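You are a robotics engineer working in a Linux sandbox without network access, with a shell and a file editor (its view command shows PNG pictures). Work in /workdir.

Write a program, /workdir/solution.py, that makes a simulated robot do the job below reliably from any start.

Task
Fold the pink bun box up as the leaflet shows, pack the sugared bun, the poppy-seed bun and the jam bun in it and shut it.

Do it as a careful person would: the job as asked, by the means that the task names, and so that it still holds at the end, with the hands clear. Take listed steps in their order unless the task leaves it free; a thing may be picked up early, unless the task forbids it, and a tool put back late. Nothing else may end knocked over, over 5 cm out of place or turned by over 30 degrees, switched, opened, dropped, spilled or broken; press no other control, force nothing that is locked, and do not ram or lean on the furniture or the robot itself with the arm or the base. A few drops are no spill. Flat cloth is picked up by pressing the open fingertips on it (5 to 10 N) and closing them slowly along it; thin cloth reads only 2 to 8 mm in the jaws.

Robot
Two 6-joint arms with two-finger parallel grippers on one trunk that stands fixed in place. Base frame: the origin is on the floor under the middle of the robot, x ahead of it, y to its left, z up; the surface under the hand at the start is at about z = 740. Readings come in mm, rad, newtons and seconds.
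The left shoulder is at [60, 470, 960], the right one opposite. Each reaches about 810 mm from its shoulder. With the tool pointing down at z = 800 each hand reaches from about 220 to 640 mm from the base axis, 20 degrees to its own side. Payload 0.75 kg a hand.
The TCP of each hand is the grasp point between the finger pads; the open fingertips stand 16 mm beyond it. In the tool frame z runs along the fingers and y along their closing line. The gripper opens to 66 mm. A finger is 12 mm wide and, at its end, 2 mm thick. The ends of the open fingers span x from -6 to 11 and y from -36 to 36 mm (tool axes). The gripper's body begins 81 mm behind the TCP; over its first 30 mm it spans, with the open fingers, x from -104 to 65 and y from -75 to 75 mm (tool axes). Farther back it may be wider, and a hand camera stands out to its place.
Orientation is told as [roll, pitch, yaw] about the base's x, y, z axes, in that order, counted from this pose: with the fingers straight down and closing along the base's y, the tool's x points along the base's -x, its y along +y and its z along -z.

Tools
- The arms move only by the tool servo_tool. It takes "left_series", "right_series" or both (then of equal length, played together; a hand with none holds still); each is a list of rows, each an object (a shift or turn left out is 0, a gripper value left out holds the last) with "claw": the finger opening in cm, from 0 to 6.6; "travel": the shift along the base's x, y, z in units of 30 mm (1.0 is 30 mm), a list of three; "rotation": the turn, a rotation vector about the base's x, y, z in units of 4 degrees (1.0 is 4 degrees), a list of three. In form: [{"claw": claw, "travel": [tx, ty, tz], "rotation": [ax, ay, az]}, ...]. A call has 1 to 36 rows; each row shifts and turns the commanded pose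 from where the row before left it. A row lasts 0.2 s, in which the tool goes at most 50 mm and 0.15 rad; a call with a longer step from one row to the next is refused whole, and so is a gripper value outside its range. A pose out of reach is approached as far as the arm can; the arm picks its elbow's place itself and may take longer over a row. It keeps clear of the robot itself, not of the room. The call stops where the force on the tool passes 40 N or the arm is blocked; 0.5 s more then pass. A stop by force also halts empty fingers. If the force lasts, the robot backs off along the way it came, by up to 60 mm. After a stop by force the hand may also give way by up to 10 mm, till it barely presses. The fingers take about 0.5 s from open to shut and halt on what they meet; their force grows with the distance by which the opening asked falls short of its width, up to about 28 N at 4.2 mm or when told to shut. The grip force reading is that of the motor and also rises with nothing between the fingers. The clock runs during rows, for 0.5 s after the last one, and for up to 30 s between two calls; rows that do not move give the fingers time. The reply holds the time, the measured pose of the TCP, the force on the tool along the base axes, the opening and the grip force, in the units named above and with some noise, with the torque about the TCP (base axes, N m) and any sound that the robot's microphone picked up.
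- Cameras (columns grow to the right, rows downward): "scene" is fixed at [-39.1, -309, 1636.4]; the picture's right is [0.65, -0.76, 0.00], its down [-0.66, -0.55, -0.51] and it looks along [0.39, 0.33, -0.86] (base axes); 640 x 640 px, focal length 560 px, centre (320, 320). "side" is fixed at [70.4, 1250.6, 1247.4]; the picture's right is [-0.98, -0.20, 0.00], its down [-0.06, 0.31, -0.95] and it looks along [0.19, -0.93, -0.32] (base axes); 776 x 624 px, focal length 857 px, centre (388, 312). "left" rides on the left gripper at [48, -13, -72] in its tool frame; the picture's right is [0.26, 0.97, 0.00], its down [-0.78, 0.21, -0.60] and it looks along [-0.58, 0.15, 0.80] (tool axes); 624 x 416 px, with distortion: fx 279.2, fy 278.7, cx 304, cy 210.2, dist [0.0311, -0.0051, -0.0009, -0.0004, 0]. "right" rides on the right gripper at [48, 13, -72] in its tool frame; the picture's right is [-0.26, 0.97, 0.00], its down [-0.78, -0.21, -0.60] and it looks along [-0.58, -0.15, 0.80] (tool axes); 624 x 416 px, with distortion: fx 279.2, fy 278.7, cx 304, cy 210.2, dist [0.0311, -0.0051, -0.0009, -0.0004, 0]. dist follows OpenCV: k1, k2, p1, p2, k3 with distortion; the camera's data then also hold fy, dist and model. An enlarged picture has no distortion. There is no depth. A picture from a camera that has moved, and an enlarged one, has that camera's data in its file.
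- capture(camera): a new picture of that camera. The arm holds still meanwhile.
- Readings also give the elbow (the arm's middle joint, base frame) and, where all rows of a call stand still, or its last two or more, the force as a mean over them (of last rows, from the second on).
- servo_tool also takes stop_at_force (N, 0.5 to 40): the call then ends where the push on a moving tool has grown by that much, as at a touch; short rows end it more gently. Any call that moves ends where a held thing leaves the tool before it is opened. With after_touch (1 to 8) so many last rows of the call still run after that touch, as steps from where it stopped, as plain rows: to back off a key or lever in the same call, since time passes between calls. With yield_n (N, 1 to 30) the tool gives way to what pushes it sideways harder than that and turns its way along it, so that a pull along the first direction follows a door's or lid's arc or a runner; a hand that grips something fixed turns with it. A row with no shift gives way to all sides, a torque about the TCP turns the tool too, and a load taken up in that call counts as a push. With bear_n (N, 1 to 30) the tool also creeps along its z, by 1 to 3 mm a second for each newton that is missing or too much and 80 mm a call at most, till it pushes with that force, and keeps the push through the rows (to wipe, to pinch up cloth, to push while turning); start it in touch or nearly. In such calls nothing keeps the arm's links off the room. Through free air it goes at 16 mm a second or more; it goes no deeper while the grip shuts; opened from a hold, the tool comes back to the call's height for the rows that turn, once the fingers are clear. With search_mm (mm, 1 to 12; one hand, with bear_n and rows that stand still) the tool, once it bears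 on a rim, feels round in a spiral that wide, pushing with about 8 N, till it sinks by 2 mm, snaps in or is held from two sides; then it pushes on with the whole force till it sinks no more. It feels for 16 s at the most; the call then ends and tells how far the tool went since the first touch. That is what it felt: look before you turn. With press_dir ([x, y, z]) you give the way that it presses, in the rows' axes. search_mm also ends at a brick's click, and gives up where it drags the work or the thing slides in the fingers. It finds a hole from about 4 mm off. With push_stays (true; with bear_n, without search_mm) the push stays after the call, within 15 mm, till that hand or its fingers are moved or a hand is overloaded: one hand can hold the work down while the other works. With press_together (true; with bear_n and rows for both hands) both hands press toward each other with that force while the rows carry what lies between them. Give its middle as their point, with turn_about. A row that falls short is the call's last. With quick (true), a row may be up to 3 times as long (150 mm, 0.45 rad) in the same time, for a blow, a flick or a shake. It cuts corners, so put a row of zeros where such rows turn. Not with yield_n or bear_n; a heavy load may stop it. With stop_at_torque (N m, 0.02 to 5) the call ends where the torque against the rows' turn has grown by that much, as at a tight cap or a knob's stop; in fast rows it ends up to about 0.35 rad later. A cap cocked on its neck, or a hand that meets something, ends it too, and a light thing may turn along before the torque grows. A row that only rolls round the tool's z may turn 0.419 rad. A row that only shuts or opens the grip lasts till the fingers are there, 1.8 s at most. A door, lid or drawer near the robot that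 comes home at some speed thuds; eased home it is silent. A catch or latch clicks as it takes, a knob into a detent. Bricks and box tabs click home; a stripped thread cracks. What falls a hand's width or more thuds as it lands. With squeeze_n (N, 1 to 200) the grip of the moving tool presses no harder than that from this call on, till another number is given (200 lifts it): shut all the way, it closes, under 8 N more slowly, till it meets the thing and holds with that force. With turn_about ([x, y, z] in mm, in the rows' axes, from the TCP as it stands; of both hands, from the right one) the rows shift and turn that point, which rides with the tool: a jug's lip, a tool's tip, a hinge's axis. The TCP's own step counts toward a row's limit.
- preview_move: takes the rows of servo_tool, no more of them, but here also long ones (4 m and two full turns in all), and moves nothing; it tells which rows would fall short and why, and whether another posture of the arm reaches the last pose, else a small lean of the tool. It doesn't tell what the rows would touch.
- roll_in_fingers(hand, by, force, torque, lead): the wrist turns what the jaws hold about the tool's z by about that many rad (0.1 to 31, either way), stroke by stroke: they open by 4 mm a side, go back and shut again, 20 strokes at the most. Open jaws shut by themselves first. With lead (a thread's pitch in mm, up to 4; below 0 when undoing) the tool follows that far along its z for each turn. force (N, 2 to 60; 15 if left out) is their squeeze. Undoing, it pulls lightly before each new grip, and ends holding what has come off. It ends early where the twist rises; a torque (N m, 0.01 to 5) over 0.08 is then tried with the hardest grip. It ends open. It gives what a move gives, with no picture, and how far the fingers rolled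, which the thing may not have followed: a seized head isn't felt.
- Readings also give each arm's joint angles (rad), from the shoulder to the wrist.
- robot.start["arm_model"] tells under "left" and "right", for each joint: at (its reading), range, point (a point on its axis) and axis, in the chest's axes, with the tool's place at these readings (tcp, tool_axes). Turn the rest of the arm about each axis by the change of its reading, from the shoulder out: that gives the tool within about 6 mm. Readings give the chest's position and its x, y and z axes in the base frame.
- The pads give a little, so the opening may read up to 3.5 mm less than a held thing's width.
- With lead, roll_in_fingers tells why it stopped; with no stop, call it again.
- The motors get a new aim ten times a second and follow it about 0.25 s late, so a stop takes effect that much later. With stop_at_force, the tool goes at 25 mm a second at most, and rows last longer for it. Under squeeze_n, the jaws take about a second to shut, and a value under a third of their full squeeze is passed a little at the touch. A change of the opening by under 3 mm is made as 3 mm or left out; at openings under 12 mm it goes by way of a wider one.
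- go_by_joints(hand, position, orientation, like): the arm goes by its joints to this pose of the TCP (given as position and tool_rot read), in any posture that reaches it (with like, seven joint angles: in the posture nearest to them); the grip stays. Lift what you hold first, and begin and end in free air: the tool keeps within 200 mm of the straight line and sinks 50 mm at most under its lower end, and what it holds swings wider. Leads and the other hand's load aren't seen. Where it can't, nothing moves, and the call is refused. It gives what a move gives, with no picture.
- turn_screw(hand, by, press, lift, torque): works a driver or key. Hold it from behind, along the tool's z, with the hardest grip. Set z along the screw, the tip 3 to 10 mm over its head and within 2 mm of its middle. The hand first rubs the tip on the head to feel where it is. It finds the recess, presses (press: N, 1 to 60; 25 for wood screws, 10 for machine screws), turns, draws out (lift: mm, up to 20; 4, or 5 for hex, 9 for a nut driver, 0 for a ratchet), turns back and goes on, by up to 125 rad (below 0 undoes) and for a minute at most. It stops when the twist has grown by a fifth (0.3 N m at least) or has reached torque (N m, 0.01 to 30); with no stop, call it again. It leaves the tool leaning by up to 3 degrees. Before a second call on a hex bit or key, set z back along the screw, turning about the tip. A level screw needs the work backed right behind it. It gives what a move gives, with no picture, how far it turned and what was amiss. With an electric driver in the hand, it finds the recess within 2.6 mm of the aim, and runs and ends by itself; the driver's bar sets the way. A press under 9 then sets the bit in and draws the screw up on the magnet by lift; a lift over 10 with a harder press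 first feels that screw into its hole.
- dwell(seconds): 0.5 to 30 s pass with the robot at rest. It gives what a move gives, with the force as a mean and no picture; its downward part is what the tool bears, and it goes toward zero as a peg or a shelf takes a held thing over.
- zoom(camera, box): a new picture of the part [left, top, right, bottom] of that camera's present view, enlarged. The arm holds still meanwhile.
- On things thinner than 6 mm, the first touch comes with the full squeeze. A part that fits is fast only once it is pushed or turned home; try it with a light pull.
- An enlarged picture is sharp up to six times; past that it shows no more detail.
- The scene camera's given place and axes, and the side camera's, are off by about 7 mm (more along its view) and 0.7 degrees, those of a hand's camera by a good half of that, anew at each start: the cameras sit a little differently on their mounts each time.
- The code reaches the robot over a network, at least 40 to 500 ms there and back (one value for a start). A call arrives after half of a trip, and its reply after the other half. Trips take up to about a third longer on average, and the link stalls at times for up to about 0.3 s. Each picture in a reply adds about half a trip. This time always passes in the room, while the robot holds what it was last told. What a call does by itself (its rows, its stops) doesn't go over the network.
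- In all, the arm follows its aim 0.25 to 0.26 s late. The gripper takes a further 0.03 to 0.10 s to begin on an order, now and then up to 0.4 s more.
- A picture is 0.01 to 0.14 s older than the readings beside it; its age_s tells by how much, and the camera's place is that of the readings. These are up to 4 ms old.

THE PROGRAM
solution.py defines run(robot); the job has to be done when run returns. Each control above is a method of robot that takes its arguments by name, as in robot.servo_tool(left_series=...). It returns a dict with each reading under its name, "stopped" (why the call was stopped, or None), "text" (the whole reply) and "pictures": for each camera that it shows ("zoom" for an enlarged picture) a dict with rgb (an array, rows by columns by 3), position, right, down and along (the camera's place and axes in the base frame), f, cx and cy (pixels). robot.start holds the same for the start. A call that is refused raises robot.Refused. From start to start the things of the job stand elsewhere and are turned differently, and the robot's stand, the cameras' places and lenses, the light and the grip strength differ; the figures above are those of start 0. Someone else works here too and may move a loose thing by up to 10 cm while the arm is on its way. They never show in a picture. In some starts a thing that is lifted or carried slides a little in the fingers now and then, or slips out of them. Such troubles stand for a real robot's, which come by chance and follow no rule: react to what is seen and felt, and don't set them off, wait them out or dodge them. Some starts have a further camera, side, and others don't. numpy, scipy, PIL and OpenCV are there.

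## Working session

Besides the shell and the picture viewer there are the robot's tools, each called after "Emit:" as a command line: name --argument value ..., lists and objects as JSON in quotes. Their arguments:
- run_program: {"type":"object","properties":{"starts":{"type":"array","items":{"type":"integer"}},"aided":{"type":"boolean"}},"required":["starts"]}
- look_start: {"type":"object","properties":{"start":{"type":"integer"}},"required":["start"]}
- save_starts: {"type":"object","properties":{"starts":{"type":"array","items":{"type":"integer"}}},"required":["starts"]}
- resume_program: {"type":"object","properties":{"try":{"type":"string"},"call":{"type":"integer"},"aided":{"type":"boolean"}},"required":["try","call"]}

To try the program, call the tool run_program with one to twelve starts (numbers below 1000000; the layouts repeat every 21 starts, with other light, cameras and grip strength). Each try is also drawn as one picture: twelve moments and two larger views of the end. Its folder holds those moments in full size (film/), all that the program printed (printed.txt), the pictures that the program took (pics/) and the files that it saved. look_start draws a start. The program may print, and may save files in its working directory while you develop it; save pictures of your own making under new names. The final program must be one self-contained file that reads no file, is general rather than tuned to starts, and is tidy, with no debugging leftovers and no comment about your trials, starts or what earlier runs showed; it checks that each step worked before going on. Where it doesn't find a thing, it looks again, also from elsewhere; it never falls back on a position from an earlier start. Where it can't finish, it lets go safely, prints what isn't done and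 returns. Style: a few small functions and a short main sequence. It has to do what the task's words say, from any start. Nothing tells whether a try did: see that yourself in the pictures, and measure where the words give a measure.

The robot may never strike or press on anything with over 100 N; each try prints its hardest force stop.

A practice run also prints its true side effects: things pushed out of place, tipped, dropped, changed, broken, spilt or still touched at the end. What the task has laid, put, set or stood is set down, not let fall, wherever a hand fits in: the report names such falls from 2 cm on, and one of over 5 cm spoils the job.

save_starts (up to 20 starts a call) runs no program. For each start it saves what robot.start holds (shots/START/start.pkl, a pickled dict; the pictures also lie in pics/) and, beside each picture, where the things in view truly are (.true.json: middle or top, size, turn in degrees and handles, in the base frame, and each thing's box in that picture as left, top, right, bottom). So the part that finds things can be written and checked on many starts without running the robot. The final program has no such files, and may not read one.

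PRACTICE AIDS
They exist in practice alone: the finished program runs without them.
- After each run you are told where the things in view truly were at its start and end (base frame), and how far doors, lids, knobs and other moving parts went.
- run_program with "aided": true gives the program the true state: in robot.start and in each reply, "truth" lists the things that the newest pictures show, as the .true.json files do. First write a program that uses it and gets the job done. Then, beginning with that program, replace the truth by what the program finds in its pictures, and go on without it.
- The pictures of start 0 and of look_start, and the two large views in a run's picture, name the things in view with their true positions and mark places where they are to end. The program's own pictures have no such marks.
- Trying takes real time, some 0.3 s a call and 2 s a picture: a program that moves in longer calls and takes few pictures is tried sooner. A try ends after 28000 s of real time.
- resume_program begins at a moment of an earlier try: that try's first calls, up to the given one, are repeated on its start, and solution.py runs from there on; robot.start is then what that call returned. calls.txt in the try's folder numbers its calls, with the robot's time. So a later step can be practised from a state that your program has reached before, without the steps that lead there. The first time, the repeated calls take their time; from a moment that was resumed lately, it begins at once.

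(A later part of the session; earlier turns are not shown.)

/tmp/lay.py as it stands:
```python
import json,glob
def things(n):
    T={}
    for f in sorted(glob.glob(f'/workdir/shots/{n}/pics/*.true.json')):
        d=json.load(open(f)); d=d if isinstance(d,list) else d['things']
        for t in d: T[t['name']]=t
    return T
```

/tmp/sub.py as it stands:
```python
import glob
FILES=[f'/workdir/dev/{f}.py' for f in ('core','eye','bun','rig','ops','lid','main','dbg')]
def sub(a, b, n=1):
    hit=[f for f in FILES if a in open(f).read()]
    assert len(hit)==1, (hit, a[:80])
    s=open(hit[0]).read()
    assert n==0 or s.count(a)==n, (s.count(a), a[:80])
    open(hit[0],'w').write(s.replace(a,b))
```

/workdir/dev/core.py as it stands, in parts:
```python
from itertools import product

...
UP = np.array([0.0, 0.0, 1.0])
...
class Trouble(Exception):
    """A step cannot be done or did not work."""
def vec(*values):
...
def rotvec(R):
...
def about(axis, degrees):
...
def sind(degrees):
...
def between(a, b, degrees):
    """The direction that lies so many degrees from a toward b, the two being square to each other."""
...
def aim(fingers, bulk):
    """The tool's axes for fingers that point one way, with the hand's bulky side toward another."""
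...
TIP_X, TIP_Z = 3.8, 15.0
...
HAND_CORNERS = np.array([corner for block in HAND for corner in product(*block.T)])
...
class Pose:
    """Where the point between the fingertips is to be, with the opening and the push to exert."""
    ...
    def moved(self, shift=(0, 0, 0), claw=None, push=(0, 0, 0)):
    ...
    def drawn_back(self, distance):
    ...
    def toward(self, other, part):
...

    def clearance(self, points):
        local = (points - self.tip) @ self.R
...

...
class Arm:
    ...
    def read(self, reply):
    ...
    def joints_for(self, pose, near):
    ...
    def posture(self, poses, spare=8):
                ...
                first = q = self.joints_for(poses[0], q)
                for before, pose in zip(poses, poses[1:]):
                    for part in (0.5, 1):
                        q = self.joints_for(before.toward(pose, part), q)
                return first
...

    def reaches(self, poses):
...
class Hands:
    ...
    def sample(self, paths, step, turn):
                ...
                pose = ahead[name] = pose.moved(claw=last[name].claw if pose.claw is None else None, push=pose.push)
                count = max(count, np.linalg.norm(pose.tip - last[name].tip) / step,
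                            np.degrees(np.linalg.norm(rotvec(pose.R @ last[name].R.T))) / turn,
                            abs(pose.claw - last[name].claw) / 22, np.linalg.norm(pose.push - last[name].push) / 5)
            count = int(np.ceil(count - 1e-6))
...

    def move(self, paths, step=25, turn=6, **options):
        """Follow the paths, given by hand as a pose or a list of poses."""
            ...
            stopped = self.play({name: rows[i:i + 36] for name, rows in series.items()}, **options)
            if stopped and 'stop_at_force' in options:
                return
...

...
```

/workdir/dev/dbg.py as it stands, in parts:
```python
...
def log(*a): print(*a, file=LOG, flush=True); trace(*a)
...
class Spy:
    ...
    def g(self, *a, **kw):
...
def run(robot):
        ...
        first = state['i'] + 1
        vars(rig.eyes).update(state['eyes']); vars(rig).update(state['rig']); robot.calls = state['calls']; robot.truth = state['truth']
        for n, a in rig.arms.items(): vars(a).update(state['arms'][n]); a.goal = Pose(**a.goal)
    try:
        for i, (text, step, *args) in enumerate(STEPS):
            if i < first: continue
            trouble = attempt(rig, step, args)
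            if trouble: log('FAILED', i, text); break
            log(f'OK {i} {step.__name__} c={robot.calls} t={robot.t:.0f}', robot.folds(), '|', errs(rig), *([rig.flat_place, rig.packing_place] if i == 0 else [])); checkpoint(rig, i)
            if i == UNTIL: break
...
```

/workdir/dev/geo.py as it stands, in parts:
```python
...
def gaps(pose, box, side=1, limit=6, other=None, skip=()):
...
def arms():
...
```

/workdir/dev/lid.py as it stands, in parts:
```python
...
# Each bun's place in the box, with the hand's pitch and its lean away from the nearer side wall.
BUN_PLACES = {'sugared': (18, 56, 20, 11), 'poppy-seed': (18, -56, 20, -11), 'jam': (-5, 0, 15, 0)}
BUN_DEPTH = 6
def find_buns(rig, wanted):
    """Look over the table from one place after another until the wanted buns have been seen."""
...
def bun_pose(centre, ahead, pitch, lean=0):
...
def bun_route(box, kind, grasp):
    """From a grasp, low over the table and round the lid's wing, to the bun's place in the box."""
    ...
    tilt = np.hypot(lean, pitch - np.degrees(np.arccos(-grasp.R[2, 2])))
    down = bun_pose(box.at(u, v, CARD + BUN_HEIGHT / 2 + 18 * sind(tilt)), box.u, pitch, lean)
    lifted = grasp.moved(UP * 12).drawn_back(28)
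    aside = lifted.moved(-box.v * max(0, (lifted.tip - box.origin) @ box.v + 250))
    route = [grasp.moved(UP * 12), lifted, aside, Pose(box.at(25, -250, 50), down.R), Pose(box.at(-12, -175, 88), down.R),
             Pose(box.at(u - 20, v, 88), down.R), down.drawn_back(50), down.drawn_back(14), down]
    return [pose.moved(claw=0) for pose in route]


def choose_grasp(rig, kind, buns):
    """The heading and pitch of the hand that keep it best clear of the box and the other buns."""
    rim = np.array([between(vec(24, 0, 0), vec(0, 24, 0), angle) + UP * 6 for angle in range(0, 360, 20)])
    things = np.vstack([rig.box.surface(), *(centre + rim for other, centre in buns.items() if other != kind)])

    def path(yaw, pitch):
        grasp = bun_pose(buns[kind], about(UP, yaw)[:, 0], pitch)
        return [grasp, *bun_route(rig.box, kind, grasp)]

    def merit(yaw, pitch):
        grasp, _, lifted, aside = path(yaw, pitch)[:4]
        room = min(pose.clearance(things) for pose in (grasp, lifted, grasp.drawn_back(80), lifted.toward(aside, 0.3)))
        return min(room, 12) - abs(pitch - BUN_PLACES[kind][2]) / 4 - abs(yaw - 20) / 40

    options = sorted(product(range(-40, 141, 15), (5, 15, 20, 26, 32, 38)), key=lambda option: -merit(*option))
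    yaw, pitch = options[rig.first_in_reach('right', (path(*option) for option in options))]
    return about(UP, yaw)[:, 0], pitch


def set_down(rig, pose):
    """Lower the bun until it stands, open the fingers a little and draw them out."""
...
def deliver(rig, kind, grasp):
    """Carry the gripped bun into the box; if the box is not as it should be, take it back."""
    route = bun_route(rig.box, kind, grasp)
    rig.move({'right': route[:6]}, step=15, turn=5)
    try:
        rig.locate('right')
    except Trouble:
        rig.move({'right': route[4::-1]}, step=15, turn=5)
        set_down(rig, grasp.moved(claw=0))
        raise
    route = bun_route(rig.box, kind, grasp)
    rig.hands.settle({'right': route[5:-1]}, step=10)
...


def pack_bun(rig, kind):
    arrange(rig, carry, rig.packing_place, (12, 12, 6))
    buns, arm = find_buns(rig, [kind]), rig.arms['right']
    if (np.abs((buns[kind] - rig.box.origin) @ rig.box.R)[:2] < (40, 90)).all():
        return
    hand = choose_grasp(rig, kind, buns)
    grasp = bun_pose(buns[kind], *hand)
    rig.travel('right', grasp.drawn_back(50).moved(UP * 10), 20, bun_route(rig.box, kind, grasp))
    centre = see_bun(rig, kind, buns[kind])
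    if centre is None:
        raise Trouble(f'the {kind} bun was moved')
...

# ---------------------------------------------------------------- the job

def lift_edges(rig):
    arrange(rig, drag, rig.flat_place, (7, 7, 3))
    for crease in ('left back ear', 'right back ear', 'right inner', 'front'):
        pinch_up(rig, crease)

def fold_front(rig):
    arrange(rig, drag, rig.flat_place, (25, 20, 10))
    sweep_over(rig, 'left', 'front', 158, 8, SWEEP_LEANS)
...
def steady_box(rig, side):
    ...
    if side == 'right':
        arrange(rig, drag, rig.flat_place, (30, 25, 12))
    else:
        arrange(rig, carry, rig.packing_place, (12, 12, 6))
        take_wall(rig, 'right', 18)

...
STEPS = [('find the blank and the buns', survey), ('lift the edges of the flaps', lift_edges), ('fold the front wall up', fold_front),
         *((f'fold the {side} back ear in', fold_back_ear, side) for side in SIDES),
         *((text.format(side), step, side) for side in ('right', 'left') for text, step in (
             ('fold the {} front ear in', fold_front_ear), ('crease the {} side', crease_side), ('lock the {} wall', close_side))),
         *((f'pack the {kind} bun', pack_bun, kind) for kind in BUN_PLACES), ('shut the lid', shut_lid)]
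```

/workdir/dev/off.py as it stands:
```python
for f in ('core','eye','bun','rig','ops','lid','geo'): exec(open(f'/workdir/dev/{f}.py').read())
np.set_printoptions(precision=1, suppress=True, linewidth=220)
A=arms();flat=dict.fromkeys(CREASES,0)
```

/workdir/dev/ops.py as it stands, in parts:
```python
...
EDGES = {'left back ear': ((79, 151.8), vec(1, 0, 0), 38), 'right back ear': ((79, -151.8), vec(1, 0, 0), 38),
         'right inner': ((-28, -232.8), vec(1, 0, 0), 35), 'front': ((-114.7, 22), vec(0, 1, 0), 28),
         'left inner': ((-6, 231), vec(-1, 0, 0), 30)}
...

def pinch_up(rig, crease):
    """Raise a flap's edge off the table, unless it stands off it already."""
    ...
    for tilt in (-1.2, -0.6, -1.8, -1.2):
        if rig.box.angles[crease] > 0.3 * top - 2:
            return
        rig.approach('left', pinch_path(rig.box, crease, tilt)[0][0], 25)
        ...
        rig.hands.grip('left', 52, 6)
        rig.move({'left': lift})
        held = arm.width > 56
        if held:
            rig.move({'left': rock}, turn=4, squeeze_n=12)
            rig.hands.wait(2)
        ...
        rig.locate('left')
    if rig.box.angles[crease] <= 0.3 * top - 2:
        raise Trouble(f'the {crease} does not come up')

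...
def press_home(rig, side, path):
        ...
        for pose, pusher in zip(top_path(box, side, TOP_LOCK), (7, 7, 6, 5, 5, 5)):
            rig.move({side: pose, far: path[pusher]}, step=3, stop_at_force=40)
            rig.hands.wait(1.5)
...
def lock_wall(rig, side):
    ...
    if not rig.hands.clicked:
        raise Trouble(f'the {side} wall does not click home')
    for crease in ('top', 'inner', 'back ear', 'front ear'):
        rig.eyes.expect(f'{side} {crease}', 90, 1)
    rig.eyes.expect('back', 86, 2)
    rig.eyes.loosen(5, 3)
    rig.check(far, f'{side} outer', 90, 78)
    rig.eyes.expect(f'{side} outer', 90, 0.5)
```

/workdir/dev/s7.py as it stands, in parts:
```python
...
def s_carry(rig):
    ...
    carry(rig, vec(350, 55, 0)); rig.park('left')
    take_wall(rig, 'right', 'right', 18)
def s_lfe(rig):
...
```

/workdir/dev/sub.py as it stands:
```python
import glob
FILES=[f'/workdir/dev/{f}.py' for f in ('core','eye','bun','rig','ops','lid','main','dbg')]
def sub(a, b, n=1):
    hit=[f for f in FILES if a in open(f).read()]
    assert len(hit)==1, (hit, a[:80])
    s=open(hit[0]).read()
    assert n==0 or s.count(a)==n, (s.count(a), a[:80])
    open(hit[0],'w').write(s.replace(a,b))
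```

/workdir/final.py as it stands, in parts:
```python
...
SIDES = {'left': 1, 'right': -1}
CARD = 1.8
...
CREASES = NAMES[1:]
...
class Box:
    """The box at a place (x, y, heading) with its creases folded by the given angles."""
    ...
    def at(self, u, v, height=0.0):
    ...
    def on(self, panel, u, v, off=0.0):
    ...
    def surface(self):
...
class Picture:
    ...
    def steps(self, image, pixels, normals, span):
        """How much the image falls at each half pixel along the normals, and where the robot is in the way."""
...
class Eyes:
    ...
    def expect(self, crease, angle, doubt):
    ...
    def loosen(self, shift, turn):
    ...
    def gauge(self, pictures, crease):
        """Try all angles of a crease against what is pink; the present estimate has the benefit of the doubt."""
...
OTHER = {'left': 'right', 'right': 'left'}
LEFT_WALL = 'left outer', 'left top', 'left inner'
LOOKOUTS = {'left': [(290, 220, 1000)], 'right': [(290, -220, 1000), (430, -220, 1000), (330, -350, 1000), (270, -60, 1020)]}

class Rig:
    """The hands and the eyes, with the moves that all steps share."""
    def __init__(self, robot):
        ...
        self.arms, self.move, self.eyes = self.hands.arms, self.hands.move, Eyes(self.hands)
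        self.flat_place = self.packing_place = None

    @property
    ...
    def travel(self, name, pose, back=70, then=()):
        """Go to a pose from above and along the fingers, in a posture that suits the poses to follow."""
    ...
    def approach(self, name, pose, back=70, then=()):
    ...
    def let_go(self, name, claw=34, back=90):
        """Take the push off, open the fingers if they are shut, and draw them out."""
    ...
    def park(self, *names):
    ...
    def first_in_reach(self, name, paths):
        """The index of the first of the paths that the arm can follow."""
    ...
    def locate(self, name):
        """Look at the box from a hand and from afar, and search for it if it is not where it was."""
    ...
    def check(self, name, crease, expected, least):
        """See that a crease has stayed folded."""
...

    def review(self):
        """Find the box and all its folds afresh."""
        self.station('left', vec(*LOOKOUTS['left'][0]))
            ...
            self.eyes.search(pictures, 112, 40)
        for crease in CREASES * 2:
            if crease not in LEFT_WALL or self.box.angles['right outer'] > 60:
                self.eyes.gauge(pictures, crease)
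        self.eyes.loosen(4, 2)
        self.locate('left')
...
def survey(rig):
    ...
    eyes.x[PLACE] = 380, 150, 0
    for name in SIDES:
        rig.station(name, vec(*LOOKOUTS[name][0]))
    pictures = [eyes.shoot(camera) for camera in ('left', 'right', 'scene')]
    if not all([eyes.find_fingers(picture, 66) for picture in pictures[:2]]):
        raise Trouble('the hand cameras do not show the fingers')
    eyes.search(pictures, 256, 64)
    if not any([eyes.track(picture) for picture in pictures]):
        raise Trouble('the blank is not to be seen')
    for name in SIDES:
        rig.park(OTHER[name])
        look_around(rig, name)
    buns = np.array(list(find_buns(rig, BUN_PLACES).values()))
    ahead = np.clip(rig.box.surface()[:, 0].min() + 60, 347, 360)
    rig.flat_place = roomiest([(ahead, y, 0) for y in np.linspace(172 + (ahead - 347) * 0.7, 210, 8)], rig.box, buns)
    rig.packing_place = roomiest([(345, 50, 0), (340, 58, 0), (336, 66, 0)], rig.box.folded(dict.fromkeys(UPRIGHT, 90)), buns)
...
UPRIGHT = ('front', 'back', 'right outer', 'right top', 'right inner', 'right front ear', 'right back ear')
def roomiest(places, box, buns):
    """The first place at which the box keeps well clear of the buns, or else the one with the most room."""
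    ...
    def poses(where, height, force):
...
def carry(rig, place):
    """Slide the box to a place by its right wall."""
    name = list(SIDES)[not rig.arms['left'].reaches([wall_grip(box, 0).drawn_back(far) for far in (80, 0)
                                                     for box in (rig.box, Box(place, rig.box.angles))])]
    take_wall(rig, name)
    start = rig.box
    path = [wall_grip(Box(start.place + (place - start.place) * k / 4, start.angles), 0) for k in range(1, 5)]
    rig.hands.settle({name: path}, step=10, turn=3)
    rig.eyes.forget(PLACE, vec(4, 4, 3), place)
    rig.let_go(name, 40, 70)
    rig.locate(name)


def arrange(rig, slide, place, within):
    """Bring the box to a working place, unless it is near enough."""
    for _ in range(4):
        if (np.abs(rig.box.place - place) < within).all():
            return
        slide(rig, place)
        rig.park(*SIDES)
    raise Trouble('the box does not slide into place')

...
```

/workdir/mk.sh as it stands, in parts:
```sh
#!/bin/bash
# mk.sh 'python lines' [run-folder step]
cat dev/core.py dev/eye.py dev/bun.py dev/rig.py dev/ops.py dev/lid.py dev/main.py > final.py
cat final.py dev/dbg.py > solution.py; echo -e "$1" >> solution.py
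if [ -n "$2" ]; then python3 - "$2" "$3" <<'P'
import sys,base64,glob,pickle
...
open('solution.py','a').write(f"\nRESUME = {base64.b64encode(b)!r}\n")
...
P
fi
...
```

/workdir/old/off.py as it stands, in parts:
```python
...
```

```bash
cd /workdir; python3 - <<'E'
exec(open('/workdir/dev/sub.py').read())
sub('''                for before, pose in zip(poses, poses[1:]):
                    for part in (0.5, 1):
                        q = self.joints_for(before.toward(pose, part), q)''','''                for before, pose in zip(poses, poses[1:]):
                    for part in np.linspace(0, 1, 3 + int(before.angle_to(pose) / 12))[1:]:
                        q = self.joints_for(before.toward(pose, part), q)''')
sub('''    def clearance(self, points):''','''    def angle_to(self, other):
        return np.degrees(np.linalg.norm(rotvec(other.R @ self.R.T)))

    def clearance(self, points):''')
sub('''                count = max(count, np.linalg.norm(pose.tip - last[name].tip) / step,
                            np.degrees(np.linalg.norm(rotvec(pose.R @ last[name].R.T))) / turn,
''','''                count = max(count, np.linalg.norm(pose.tip - last[name].tip) / step, pose.angle_to(last[name]) / turn,
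''')
sub("def move(self, paths, step=25, turn=6, **options):","def move(self, paths, step=25, turn=6, may_stop=False, **options):")
sub("if stopped and 'stop_at_force' in options:","if stopped and may_stop:")
sub("step=3, stop_at_force=40)","step=3, may_stop=True, stop_at_force=40)")
sub("rig.move({'left': lift})","rig.move({'left': lift}, may_stop=True)")
sub("rig.move({'left': rock}, turn=4, squeeze_n=12)","rig.move({'left': rock}, turn=4, may_stop=True, squeeze_n=12)")
sub("LEFT_WALL = 'left outer', 'left top', 'left inner'\n","")
sub('''    def review(self):
        """Find the box and all its folds afresh."""''','''    def review(self, creases):
        """Find the box and some of its folds afresh."""''')
sub('''        for crease in CREASES * 2:
            if crease not in LEFT_WALL or self.box.angles['right outer'] > 60:
                self.eyes.gauge(pictures, crease)
''','''        for crease in creases * 2:
            self.eyes.expect(crease, self.box.angles[crease], 6)
            self.eyes.gauge(pictures, crease)
''')
sub("        self.flat_place = self.packing_place = None\n","        self.flat_place = self.packing_place = self.trouble = None\n")
sub("347, 360)","353, 360)")
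sub("np.linspace(172 + (ahead - 347) * 0.7, 210, 8)","np.linspace(176 + (ahead - 353) * 0.7, 210, 8)")
sub('''    for name in SIDES:
        rig.locate(name)


def wall_grip(box, claw):
    """The pose in which a hand has the locked right wall between its fingers."""
    return Pose(box.at(-12, -102.8, 42), aim(between(-UP, box.u, 15), -box.u), claw)


def take_wall(rig, name, push=0):
    rig.approach(name, wall_grip(rig.box, 50).drawn_back(50), 30)
    pose = wall_grip(rig.box, 40)
''','''    for name in SIDES:
        rig.locate(name)
    rig.park(*SIDES)


def wall_grip(box, side, claw):
    """The pose in which a hand has a locked side wall between its fingers."""
    return Pose(box.at(-12, 102.8 * SIDES[side], 42), aim(between(-UP, box.u, 15), -box.u), claw)


def take_wall(rig, name, side, push=0):
    rig.approach(name, wall_grip(rig.box, side, 50).drawn_back(50), 30)
    pose = wall_grip(rig.box, side, 40)
''')
sub('''    """Slide the box to a place by its right wall."""
    name = list(SIDES)[not rig.arms['left'].reaches([wall_grip(box, 0).drawn_back(far) for far in (80, 0)
                                                     for box in (rig.box, Box(place, rig.box.angles))])]
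    take_wall(rig, name)
    start = rig.box
    path = [wall_grip(Box(start.place + (place - start.place) * k / 4, start.angles), 0) for k in range(1, 5)]
''','''    """Slide the box to a place by a locked wall, with the left hand if that reaches."""
    side = 'left' if rig.box.angles['left top'] > 80 else 'right'
    ends = [wall_grip(box, side, 0).drawn_back(far) for far in (80, 0) for box in (rig.box, Box(place, rig.box.angles))]
    name = 'left' if side == 'left' or rig.arms['left'].reaches(ends) else 'right'
    take_wall(rig, name, side)
    start = rig.box
    path = [wall_grip(Box(start.place + (place - start.place) * k / 4, start.angles), side, 0) for k in range(1, 5)]
''')
sub('''    rig.let_go(name, 40, 70)
    rig.locate(name)
''','''    rig.let_go(name, 40, 70)
    rig.locate(name)
    rig.park(name)
''')
sub('''    """Bring the box to a working place, unless it is near enough."""
    for _ in range(4):
        if (np.abs(rig.box.place - place) < within).all():
            return
        slide(rig, place)
        rig.park(*SIDES)
''','''    """Bring the box to a working place, unless it is near enough. After trouble it has to be nearer."""
    for share in (0.5 if rig.trouble else 1, 1, 1, 1, 1):
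        if (np.abs(rig.box.place - place) < vec(*within) * share).all():
            return
        slide(rig, place)
''')
sub("take_wall(rig, 'right', 18)","take_wall(rig, 'right', 'right', 18)")
sub("""    arrange(rig, drag, rig.flat_place, (7, 7, 3))
    for crease in ('left back ear', 'right back ear', 'right inner', 'front'):
        pinch_up(rig, crease)""","""    for crease in ('right inner', 'right back ear', 'front', 'left back ear'):
        if not raised(rig.box, crease):
            arrange(rig, drag, rig.flat_place, (6, 6, 3) if crease == 'right inner' else (15, 30, 8))
            pinch_up(rig, crease)""")
sub('''def pinch_up(rig, crease):''','''def raised(box, crease):
    return box.angles[crease] > 0.3 * EDGES[crease][2] - 2


def pinch_up(rig, crease):''')
sub("        if rig.box.angles[crease] > 0.3 * top - 2:\n","        if raised(rig.box, crease):\n")
sub("    if rig.box.angles[crease] <= 0.3 * top - 2:\n","    if not raised(rig.box, crease):\n")
sub("(25, 20, 10))","(25, 30, 12))",2)
sub("(30, 25, 12))","(30, 30, 12))")
sub("{'sugared': (18, 56, 20, 11), 'poppy-seed': (18, -56, 20, -11), 'jam': (-5, 0, 15, 0)}","{'sugared': (18, 56, 20, 15), 'poppy-seed': (18, -56, 20, -13), 'jam': (-3, 0, 12, 0)}")
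sub("CARD + BUN_HEIGHT / 2 + 18 * sind(tilt))","CARD + BUN_HEIGHT / 2 + 1 + 18 * sind(tilt))")
sub('''def choose_grasp(rig, kind, buns):
    """The heading and pitch of the hand that keep it best clear of the box and the other buns."""
    rim = np.array([between(vec(24, 0, 0), vec(0, 24, 0), angle) + UP * 6 for angle in range(0, 360, 20)])
    things = np.vstack([rig.box.surface(), *(centre + rim for other, centre in buns.items() if other != kind)])

    def path(yaw, pitch):
        grasp = bun_pose(buns[kind], about(UP, yaw)[:, 0], pitch)
        return [grasp, *bun_route(rig.box, kind, grasp)]

    def merit(yaw, pitch):
        grasp, _, lifted, aside = path(yaw, pitch)[:4]
        room = min(pose.clearance(things) for pose in (grasp, lifted, grasp.drawn_back(80), lifted.toward(aside, 0.3)))
        return min(room, 12) - abs(pitch - BUN_PLACES[kind][2]) / 4 - abs(yaw - 20) / 40

    options = sorted(product(range(-40, 141, 15), (5, 15, 20, 26, 32, 38)), key=lambda option: -merit(*option))
    yaw, pitch = options[rig.first_in_reach('right', (path(*option) for option in options))]
    return about(UP, yaw)[:, 0], pitch
''','''def choose_grasp(rig, kind, buns):
    """Where the box has to stand, and the hand's heading and pitch, for the most room round a bun."""
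    rim = np.array([between(vec(24, 0, 0), vec(0, 24, 0), angle) + UP * 6 for angle in range(0, 360, 20)])
    others = [centre + rim for other, centre in buns.items() if other != kind]
    box, options = Box(rig.packing_place, rig.box.angles), []
    for shift in (0, 130):
        walls = box.surface() + vec(0, shift, 0)
        for yaw, pitch in product(range(-70, 36, 15), (5, 12, 20, 26, 32, 38)):
            grasp = bun_pose(buns[kind], about(UP, yaw)[:, 0], pitch)
            path = [grasp, *bun_route(box, kind, grasp)]
            near = [grasp, grasp.drawn_back(80), *(path[2].toward(path[3], part) for part in (0, 0.3, 0.6))]
            room = min(min(pose.clearance(walls) - 6, pose.clearance(np.vstack([walls, *others])), 10) for pose in near)
            merit = room - abs(pitch - BUN_PLACES[kind][2]) / 5 - abs(yaw - 10) / 40 - shift / 40
            options.append((merit, path, box.place + (0, shift, 0), (about(UP, yaw)[:, 0], pitch)))
    options.sort(key=lambda option: -option[0])
    return options[rig.first_in_reach('right', (option[1] for option in options))][2:]
''')
sub('''    route = bun_route(rig.box, kind, grasp)
    rig.move({'right': route[:6]}, step=15, turn=5)
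    try:
        rig.locate('right')
    except Trouble:
        rig.move({'right': route[4::-1]}, step=15, turn=5)
        set_down(rig, grasp.moved(claw=0))
        raise
''','''    way = bun_route(Box(rig.packing_place, rig.box.angles), kind, grasp)[:4]
    rig.move({'right': way}, step=15, turn=5)
    try:
        arrange(rig, carry, rig.packing_place, (24, 24, 12))
        way += bun_route(rig.box, kind, grasp)[4:6]
        rig.move({'right': way[4:]}, step=15, turn=5)
        rig.locate('right')
    except Trouble:
        rig.move({'right': way[::-1]}, step=15, turn=5)
        set_down(rig, grasp.moved(claw=0))
        raise
''')
sub('''    arrange(rig, carry, rig.packing_place, (12, 12, 6))
    buns, arm = find_buns(rig, [kind]), rig.arms['right']
    if (np.abs((buns[kind] - rig.box.origin) @ rig.box.R)[:2] < (40, 90)).all():
        return
    hand = choose_grasp(rig, kind, buns)
    grasp = bun_pose(buns[kind], *hand)
    rig.travel('right', grasp.drawn_back(50).moved(UP * 10), 20, bun_route(rig.box, kind, grasp))
''','''    buns, arm = find_buns(rig, [kind]), rig.arms['right']
    if (np.abs((buns[kind] - rig.box.origin) @ rig.box.R)[:2] < (40, 90)).all():
        return
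    place, hand = choose_grasp(rig, kind, buns)
    arrange(rig, carry, place, (9, 9, 5))
    grasp = bun_pose(buns[kind], *hand)
    rig.travel('right', grasp.drawn_back(50).moved(UP * 10), 20, bun_route(Box(rig.packing_place, rig.box.angles), kind, grasp))
''')
s=open('dev/lid.py').read() if 'STEPS = ' in open('dev/lid.py').read() else None
print('STEPS in lid' if s else 'STEPS in main')
E
cat dev/main.py | head -20
```

```text
STEPS in lid


def withdraw(rig):
    """Get both hands clear, whatever they were doing."""
    for name in (*SIDES, *SIDES):
        try:
            rig.park(name)
        except (Trouble, rig.robot.Refused):
            continue


def attempt(rig, step, arguments, tries=4):
    """Do a step; after trouble, withdraw, look at the box afresh and try again. Gives the last trouble, if any."""
    trouble = None
    for _ in range(tries):
        try:
            if trouble and step is not survey:
                rig.review()
            step(rig, *arguments)
            rig.park(*SIDES)
```

```bash
cd /workdir; python3 - <<'E'
exec(open('/workdir/dev/sub.py').read())
s=open('dev/lid.py').read()
i=s.index('# ---------------------------------------------------------------- the job'); j=s.index('STEPS = ')
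open('dev/lid.py','w').write(s[:i].rstrip()+'\n')
open('dev/main.py','w').write('\n\n'+s[i:j]+'''def steps():
    """Each step: what it does, how, and the creases that it works on."""
    yield 'find the blank and the buns', survey, None
    yield 'lift the edges of the flaps', lift_edges, FIRST_EDGES
    yield 'fold the front wall up', fold_front, ['front']
    for side in SIDES:
        yield f'fold the {side} back ear in', partial(fold_back_ear, side=side), [f'{side} back ear']
    for side, also in (('right', ['back']), ('left', [])):
        wall = [f'{side} outer', f'{side} inner']
        yield f'fold the {side} front ear in', partial(fold_front_ear, side=side), [f'{side} front ear']
        yield f'crease the {side} side', partial(crease_side, side=side), wall
        yield f'lock the {side} wall', partial(close_side, side=side), [*also, *wall, f'{side} top']
    for kind in BUN_PLACES:
        yield f'pack the {kind} bun', partial(pack_bun, kind=kind), []
    yield 'shut the lid', shut_lid, ['lid', 'tuck', 'left wing', 'right wing']


def withdraw(rig):
    """Get both hands clear, whatever they were doing."""
    for name in (*SIDES, *SIDES):
        try:
            rig.park(name)
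        except (Trouble, rig.robot.Refused):
            continue


def attempt(rig, step, creases):
    """Do a step; after trouble, withdraw, look at the box afresh and try again. Tells whether it worked."""
    rig.trouble = None
    for _ in range(5):
        try:
            if rig.trouble and creases is not None:
                rig.review(creases)
            step(rig)
            rig.park(*SIDES)
            return True
        except (Trouble, rig.robot.Refused) as trouble:
            rig.trouble = trouble
            withdraw(rig)
    return False


def run(robot):
    rig, job = Rig(robot), list(steps())
    for index, (_, step, creases) in enumerate(job):
        if not attempt(rig, step, creases):
            print(f'Stopped: {rig.trouble}. Not done: ' + ', '.join(text for text, *_ in job[index:]) + '.')
            return
    print('The box is folded, packed and shut.')
''')
sub("from itertools import product","from functools import partial\nfrom itertools import product")
sub("""def lift_edges(rig):
    for crease in ('right inner', 'right back ear', 'front', 'left back ear'):""","""FIRST_EDGES = ['right inner', 'right back ear', 'front', 'left back ear']


def lift_edges(rig):
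    for crease in FIRST_EDGES:""")
sub("if crease == 'right inner' else","if crease == FIRST_EDGES[0] else")
sub("        self.flat_place = self.packing_place = self.trouble = None\n","        self.flat_place = self.packing_place = self.trouble = None\n        self.locked = set()\n")
sub("side = 'left' if rig.box.angles['left top'] > 80 else 'right'","side = 'left' if 'left' in rig.locked else 'right'")
sub("""        raise Trouble(f'the {side} wall does not click home')
    for crease in ('top', 'inner', 'back ear', 'front ear'):
        rig.eyes.expect(f'{side} {crease}', 90, 1)
    rig.eyes.expect('back', 86, 2)
    rig.eyes.loosen(5, 3)
    rig.check(far, f'{side} outer', 90, 78)
    rig.eyes.expect(f'{side} outer', 90, 0.5)
""","""        raise Trouble(f'the {side} wall does not click home')
    for crease in ('top', 'inner', 'back ear', 'front ear'):
        rig.eyes.expect(f'{side} {crease}', 90, 1)
    rig.eyes.expect('front', 90, 1)
    rig.eyes.expect('back', 87, 2)
    rig.eyes.loosen(5, 3)
    rig.check(far, f'{side} outer', 90, 78)
    rig.eyes.expect(f'{side} outer', 90, 0.5)
    rig.locked.add(side)
""")
sub("""        for i, (text, step, *args) in enumerate(STEPS):
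            if i < first: continue
            trouble = attempt(rig, step, args)
            if trouble: log('FAILED', i, text); break
            log(f'OK {i} {step.__name__} c=""","""        for i, (text, step, creases) in enumerate(steps()):
            if i < first: continue
            if not attempt(rig, step, creases): log('FAILED', i, text); break
            log(f'OK {i} c=""")
sub("vars(rig).update(state['rig']);","vars(rig).update(state['rig']); rig.locked |= {s for s, k in (('right', 7), ('left', 10)) if first > k};")
E
cat > dev/plan.py <<'E'
exec(open('/workdir/dev/off.py').read())
from lay import things
ang={**flat,**dict.fromkeys(UPRIGHT,90),'back':89,'left back ear':90,'left front ear':90,'left outer':90,'left top':90,'left inner':90}
class R(Rig):
    def __init__(s,box): s.arms=A; s._b=box
    box=property(lambda s:s._b)
rim = np.array([between(vec(24, 0, 0), vec(0, 24, 0), angle) + UP * 6 for angle in range(0, 360, 20)])
import sys,time
for n in eval(sys.argv[1]):
    T=things(n); buns={k:vec(*T[k+' bun']['centre']) for k in BUN_PLACES}
    line=f'{n:2d} '+' '.join(str(b[:2].astype(int)) for b in buns.values())
    place=roomiest([(345, 50, 0), (340, 58, 0), (336, 66, 0)], Box((0,0,0),{**flat,**dict.fromkeys(UPRIGHT, 90)}), np.array(list(buns.values())))
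    rig=R(Box(place,ang)); rig.packing_place=place; left=dict(buns); line+=f' {place[1]:.0f} |'
    for kind in BUN_PLACES:
        try:
            t=time.time(); at,(ahead,pitch)=choose_grasp(rig,kind,left); g=bun_pose(left.pop(kind),ahead,pitch); t=time.time()-t
            r=bun_route(rig.box,kind,g); way=[g.drawn_back(70),g]+r[:4]; rooms=[]
            for th in (Box(at,ang).surface(),np.vstack([vec(0,0,0),*(c+rim for c in left.values())])):
                rooms.append(min(a.toward(b,k).clearance(th) for a,b in zip(way,way[1:]) for k in np.linspace(0,1,6)))
            ok=''.join('.R'[A['right'].reaches(bun_route(Box(place+d,ang),kind,g)[3:])] for d in ((9,9,-5),(-9,-9,-5),(-9,9,5)))
            line+=f' {at[1]-place[1]:3.0f} {np.degrees(np.arctan2(ahead[1],ahead[0])):3.0f}/{pitch:2d}/{rooms[0]:3.0f},{rooms[1]:3.0f} {ok}'
        except Trouble: line+='   ---    '
    print(line,f'{t:.1f}',flush=True)
E
python3 dev/plan.py 'range(21)'
```

```text
 0 [ 297 -202] [ 381 -192] [ 465 -182] 50 |   0 -55/20/ 58, 15 ..R   0   5/20/ 36, 51 R.R   0  20/12/ 20,880 RRR 0.5
 1 [ 385 -185] [ 469 -197] [ 553 -209] 50 |   0   5/20/ 30, 49 ..R   0   5/20/ 12, 49 R.R   0   5/12/ 23,880 RRR 0.5
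 2 [ 445 -251] [ 478 -330] [ 511 -408] 50 |   0   5/20/ 58, 11 ..R   0   5/20/ 39, 11 R.R   0 -10/12/ 35,880 RRR 0.6
 3 [379 -98] [ 460 -124] [ 541 -149] 50 | 130   5/20/ 61, 45 ..R 130   5/20/ 80, 45 R.R   0   5/12/ 21,880 RRR 0.5
 4 [ 573 -305] [ 499 -262] [ 426 -220] 50 |   0   5/20/ 58, 15 ..R   0   5/20/ 26, 14 R.R   0   5/12/ 31,878 RRR 0.5
 5 [ 413 -176] [ 426 -260] [ 438 -344] 58 |   0  20/20/ 20,  8 ..R   0 -10/20/ 32, 12 R.R   0   5/12/ 35,877 .RR 0.5
 6 [ 561 -217] [ 520 -292] [ 479 -367] 50 |   0  20/20/ 48, 13 ..R   0 -40/20/ 20, 11 R.R   0   5/12/ 35,880 RRR 0.5
 7 [ 401 -179] [ 482 -203] [ 563 -228] 58 |   0  20/20/ 31, 34 ..R   0   5/20/ 14, 45 R.R   0   5/12/ 29,877 .RR 0.5
 8 [ 503 -137] [ 419 -153] [ 336 -170] 66 |   0   5/20/ 22, 16 ..R   0  35/20/ 22, 10 R.R   0   5/12/ 35,830 .RR 0.5
 9 [ 575 -245] [ 490 -243] [ 405 -240] 50 |   0   5/20/ 52, 14 ..R   0   5/20/ 24, 20 R.R   0   5/12/ 35,873 RRR 0.5
10 [ 425 -267] [ 357 -216] [ 289 -165] 50 |   0   5/20/ 58,  8 ..R   0   5/20/ 39, 12 R.R   0 -55/12/ 35,815 RRR 0.5
11 [493 -21] [569 -60] [645 -99] 50 | 130  35/38/ 16, 19 ..R 130  20/20/ 79, 26 R.R   0  20/32/ 24,880 RRR 0.6
12 [ 431 -313] [ 498 -365] [ 565 -417] 50 |   0   5/20/ 58, 29 ..R   0   5/20/ 39, 29 R.R   0 -10/12/ 35,880 RRR 0.5
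13 [ 525 -277] [ 515 -193] [ 504 -109] 50 |   0   5/20/ 58,  9 ..R   0  20/20/ 11, 10 R.R   0  20/ 5/ 17,880 RRR 0.5
14 [ 524 -184] [ 554 -263] [ 584 -342] 50 |   0   5/20/ 32, 10 ..R   0   5/20/ 20, 10 R.R   0   5/12/ 35,880 RRR 0.5
15 [ 440 -178] [ 365 -217] [ 289 -256] 50 |   0  20/32/ 15,  8 ..R   0   5/20/ 39, 18 R.R   0 -55/12/ 35,839 RRR 0.5
16 [ 449 -291] [ 483 -213] [ 517 -135] 50 |   0   5/20/ 58, 15 ..R   0   5/20/ 15, 15 R.R   0   5/12/ 18,880 RRR 0.5
17 [419 -98] [ 442 -180] [ 465 -262] 66 | 130   5/20/ 67, 11 ..R   0   5/20/ 14, 11 R.R   0   5/12/ 35,874 .RR 0.5
18 [ 573 -300] [ 505 -249] [ 436 -199] 50 |   0   5/20/ 58, 12 ..R   0   5/20/ 23, 13 R.R   0   5/12/ 22,879 RRR 0.5
19 [ 607 -232] [ 619 -148] [631 -64] 50 |   0   5/20/ 48, 10 ..R   0   5/20/  4, 10 R.R   0  20/38/ 18,880 RRR 0.6
20 [ 554 -178] [ 507 -249] [ 460 -320] 50 |   0  20/20/ 40, 14 ..R   0  20/20/ 26, 14 R.R   0   5/12/ 35,880 RRR 0.5
```

```bash
cd /workdir; cat > /tmp/a.py <<'E'
exec(open('/workdir/dev/off.py').read())
ang={**flat,**dict.fromkeys(UPRIGHT,90),'back':89,'left back ear':90,'left front ear':90,'left outer':90,'left top':90,'left inner':90}
R=A['right']
def route(box,u,v,pitch,lean,head):
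    down = bun_pose(box.at(u, v, CARD + BUN_HEIGHT / 2 +1+ 18 * sind(abs(lean))), about(UP,head)[:,0], pitch, lean)
    return [Pose(box.origin+vec(25, -250, 50), down.R), Pose(box.origin+vec(-8, -175, 88), down.R), Pose(box.at(u - 16, v, 88), down.R), down.drawn_back(50), down.drawn_back(14), down]
def stand(p):
    x,_,z=(p.tip+HAND_CORNERS@p.R.T).T; return np.maximum(x-156,z-884).min()
for u,v,pitch,lean in ((18,56,20,15),(16,56,18,16),(16,56,18,19),(18,-56,20,-13),(16,-56,18,-12),(-3,0,12,0),(-3,0,12,5)):
  for head in (0,6):
    out=[]
    for place in ((345,50,0),(338,66,0)):
        rs=[];ss=[]
        for d in product((-7,7),(-7,7),(-3.5,3.5)):
            b=Box(vec(*place)+d,ang); r=route(b,u,v,pitch,lean,head)
            rs.append(604.5-max(np.linalg.norm(p.tip-p.R@vec(TIP_X,0,214.7)-R.shoulder) for p in r)); ss.append([stand(p) for p in r])
        out.append(f'reach {min(rs):.0f} stand {np.min(ss,0).round()}')
    b=Box((345,50,-3.5),ang); r=route(b,u,v,pitch,lean,head)
    print((u,v,pitch,lean),head,*out,{k:g for k,g in gaps(r[-1].moved(claw=48),b,-1,limit=9).items() if 'table' not in k and 'fe' not in k and k[-2:] not in('lo','ro','lt','rt')})
E
python3 /tmp/a.py
```

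```text
(18, 56, 20, 15) 0 reach 22 stand [33. 14. 20.  7. 20. 24.] reach 10 stand [26.  7. 13.  4. 13. 17.] {'f+/base': 3, 'f-/li': 8, 'cam/lid': 5}
(18, 56, 20, 15) 6 reach 26 stand [34. 13. 20. 15. 21. 25.] reach 15 stand [27.  9. 13.  8. 14. 18.] {'f+/base': 4, 'cam/lid': 1}
(16, 56, 18, 16) 0 reach 23 stand [36. 16. 20. 10. 21. 26.] reach 12 stand [29.  9. 13.  9. 14. 19.] {'f+/base': 3, 'cam/lid': 4}
(16, 56, 18, 16) 6 reach 27 stand [38. 16. 21. 18. 23. 27.] reach 16 stand [31. 14. 15. 11. 16. 20.] {'f+/base': 4, 'cam/lid': 0}
(16, 56, 18, 19) 0 reach 32 stand [36. 16. 20. 10. 21. 26.] reach 21 stand [29.  9. 13.  6. 14. 19.] {'f+/base': 3, 'cam/lid': 3}
(16, 56, 18, 19) 6 reach 35 stand [38. 16. 21. 19. 24. 28.] reach 24 stand [31. 14. 15. 12. 17. 21.] {'f+/base': 3, 'cam/lid': 0}
(18, -56, 20, -13) 0 reach 32 stand [33. 14. 20.  7. 20. 24.] reach 20 stand [26.  7. 13.  5. 13. 17.] {'f+/ri': 2, 'c+/ri': 8, 'f-/base': 3, 'f-/front': 8, 'rail/front': 7, 'cam/lid': 6}
(18, -56, 20, -13) 6 reach 43 stand [29. 10. 17.  5. 15. 21.] reach 31 stand [22.  3. 10.  5.  8. 14.] {'f+/ri': -1, 'c+/ri': 7, 'f-/base': 4, 'f-/front': 4, 'c-/front': 8, 'rail/front': 1, 'cam/lid': 6}
(16, -56, 18, -12) 0 reach 33 stand [36. 16. 20. 12. 21. 26.] reach 21 stand [29.  9. 13. 12. 14. 19.] {'f+/ri': 2, 'c+/ri': 9, 'f-/base': 4, 'f-/front': 8, 'rail/front': 8, 'cam/lid': 6}
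(16, -56, 18, -12) 6 reach 43 stand [32. 13. 17. 12. 17. 22.] reach 31 stand [25.  6. 10. 12. 10. 15.] {'f+/ri': -1, 'c+/ri': 8, 'f-/base': 4, 'f-/front': 5, 'c-/front': 9, 'rail/front': 3, 'cam/lid': 5}
(-3, 0, 12, 0) 0 reach 24 stand [48. 27. 27. 19. 19. 21.] reach 13 stand [41. 27. 27. 12. 12. 14.] {'f+/base': 5, 'f+/front': 7, 'c+/front': 8, 'f-/base': 6, 'f-/front': 3, 'c-/front': 4}
(-3, 0, 12, 0) 6 reach 29 stand [46. 27. 27. 18. 17. 20.] reach 17 stand [39. 27. 27. 11. 10. 13.] {'f+/base': 5, 'f+/front': 9, 'f-/base': 6, 'f-/front': 0, 'c-/front': 3}
(-3, 0, 12, 5) 0 reach 41 stand [48. 24. 24. 19. 19. 21.] reach 29 stand [41. 24. 24. 12. 12. 14.] {'f+/base': 5, 'f+/front': 7, 'c+/front': 8, 'f-/base': 8, 'f-/front': 7, 'c-/front': 6}
(-3, 0, 12, 5) 6 reach 44 stand [48. 28. 24. 19. 18. 21.] reach 32 stand [41. 24. 24. 12. 11. 14.] {'f+/base': 5, 'f-/base': 9, 'f-/front': 3, 'c-/front': 6}
```

```bash
cd /workdir; python3 - <<'E'
exec(open('/workdir/dev/sub.py').read())
sub("{'sugared': (18, 56, 20, 15), 'poppy-seed': (18, -56, 20, -13), 'jam': (-3, 0, 12, 0)}","{'sugared': (15, 56, 18, 16), 'poppy-seed': (15, -56, 18, -15), 'jam': (-3, 0, 12, 3)}")
sub("18 * sind(tilt)), box.u, pitch, lean)","18 * sind(tilt)), vec(1, 0, 0), pitch, lean)")
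sub("""    aside = lifted.moved(-box.v * max(0, (lifted.tip - box.origin) @ box.v + 250))
    route = [grasp.moved(UP * 12), lifted, aside, Pose(box.at(25, -250, 50), down.R), Pose(box.at(-12, -175, 88), down.R),
             Pose(box.at(u - 20, v, 88), down.R), down.drawn_back(50), down.drawn_back(14), down]
""","""    aside = lifted.moved((0, min(0, box.origin[1] - 250 - lifted.tip[1]), 0))
    over = [Pose(tip, down.R) for tip in (box.origin + (25, -250, 50), box.origin + (-8, -175, 88), box.at(u - 16, v, 88))]
    route = [grasp.moved(UP * 12), lifted, aside, *over, down.drawn_back(50), down.drawn_back(14), down]
""")
sub("[(345, 50, 0), (340, 58, 0), (336, 66, 0)]","[(345, 50, 0), (341, 58, 0), (338, 66, 0)]")
sub("arrange(rig, carry, place, (9, 9, 5))","arrange(rig, carry, place, (8, 8, 4))")
sub("arrange(rig, carry, rig.packing_place, (24, 24, 12))","arrange(rig, carry, rig.packing_place, (10, 10, 5))")
sub("(5, 12, 20, 26, 32, 38)","(5, 12, 18, 25, 32, 38)")
E
python3 dev/plan.py '(0,3,8,11,17,19)'; ./mk.sh 'MAX_TROUBLES = 6'
```

```text
 0 [ 297 -202] [ 381 -192] [ 465 -182] 50 |   0 -55/18/ 58, 14 RRR   0   5/18/ 33, 50 RRR   0  20/12/ 20,882 RRR 0.6
 3 [379 -98] [ 460 -124] [ 541 -149] 50 | 130   5/18/ 59, 44 RRR 130   5/18/ 80, 44 RRR   0   5/12/ 25,882 RRR 0.6
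 8 [ 503 -137] [ 419 -153] [ 336 -170] 66 |   0   5/18/ 28, 16 .R.   0  35/25/ 26,  9 RRR   0   5/12/ 38,830 RRR 0.6
11 [493 -21] [569 -60] [645 -99] 50 | 130   5/18/  9, 38 RRR 130   5/25/ 67, 39 RRR   0  20/32/ 27,882 RRR 0.6
17 [419 -98] [ 442 -180] [ 465 -262] 66 | 130   5/18/ 67, 10 .R.   0   5/18/ 12, 10 RRR   0   5/12/ 38,876 RRR 0.6
19 [ 607 -232] [ 619 -148] [631 -64] 50 |   0   5/18/ 50, 10 RRR   0  20/18/  2, 14 RRR   0  20/38/ 18,882 RRR 0.6
```

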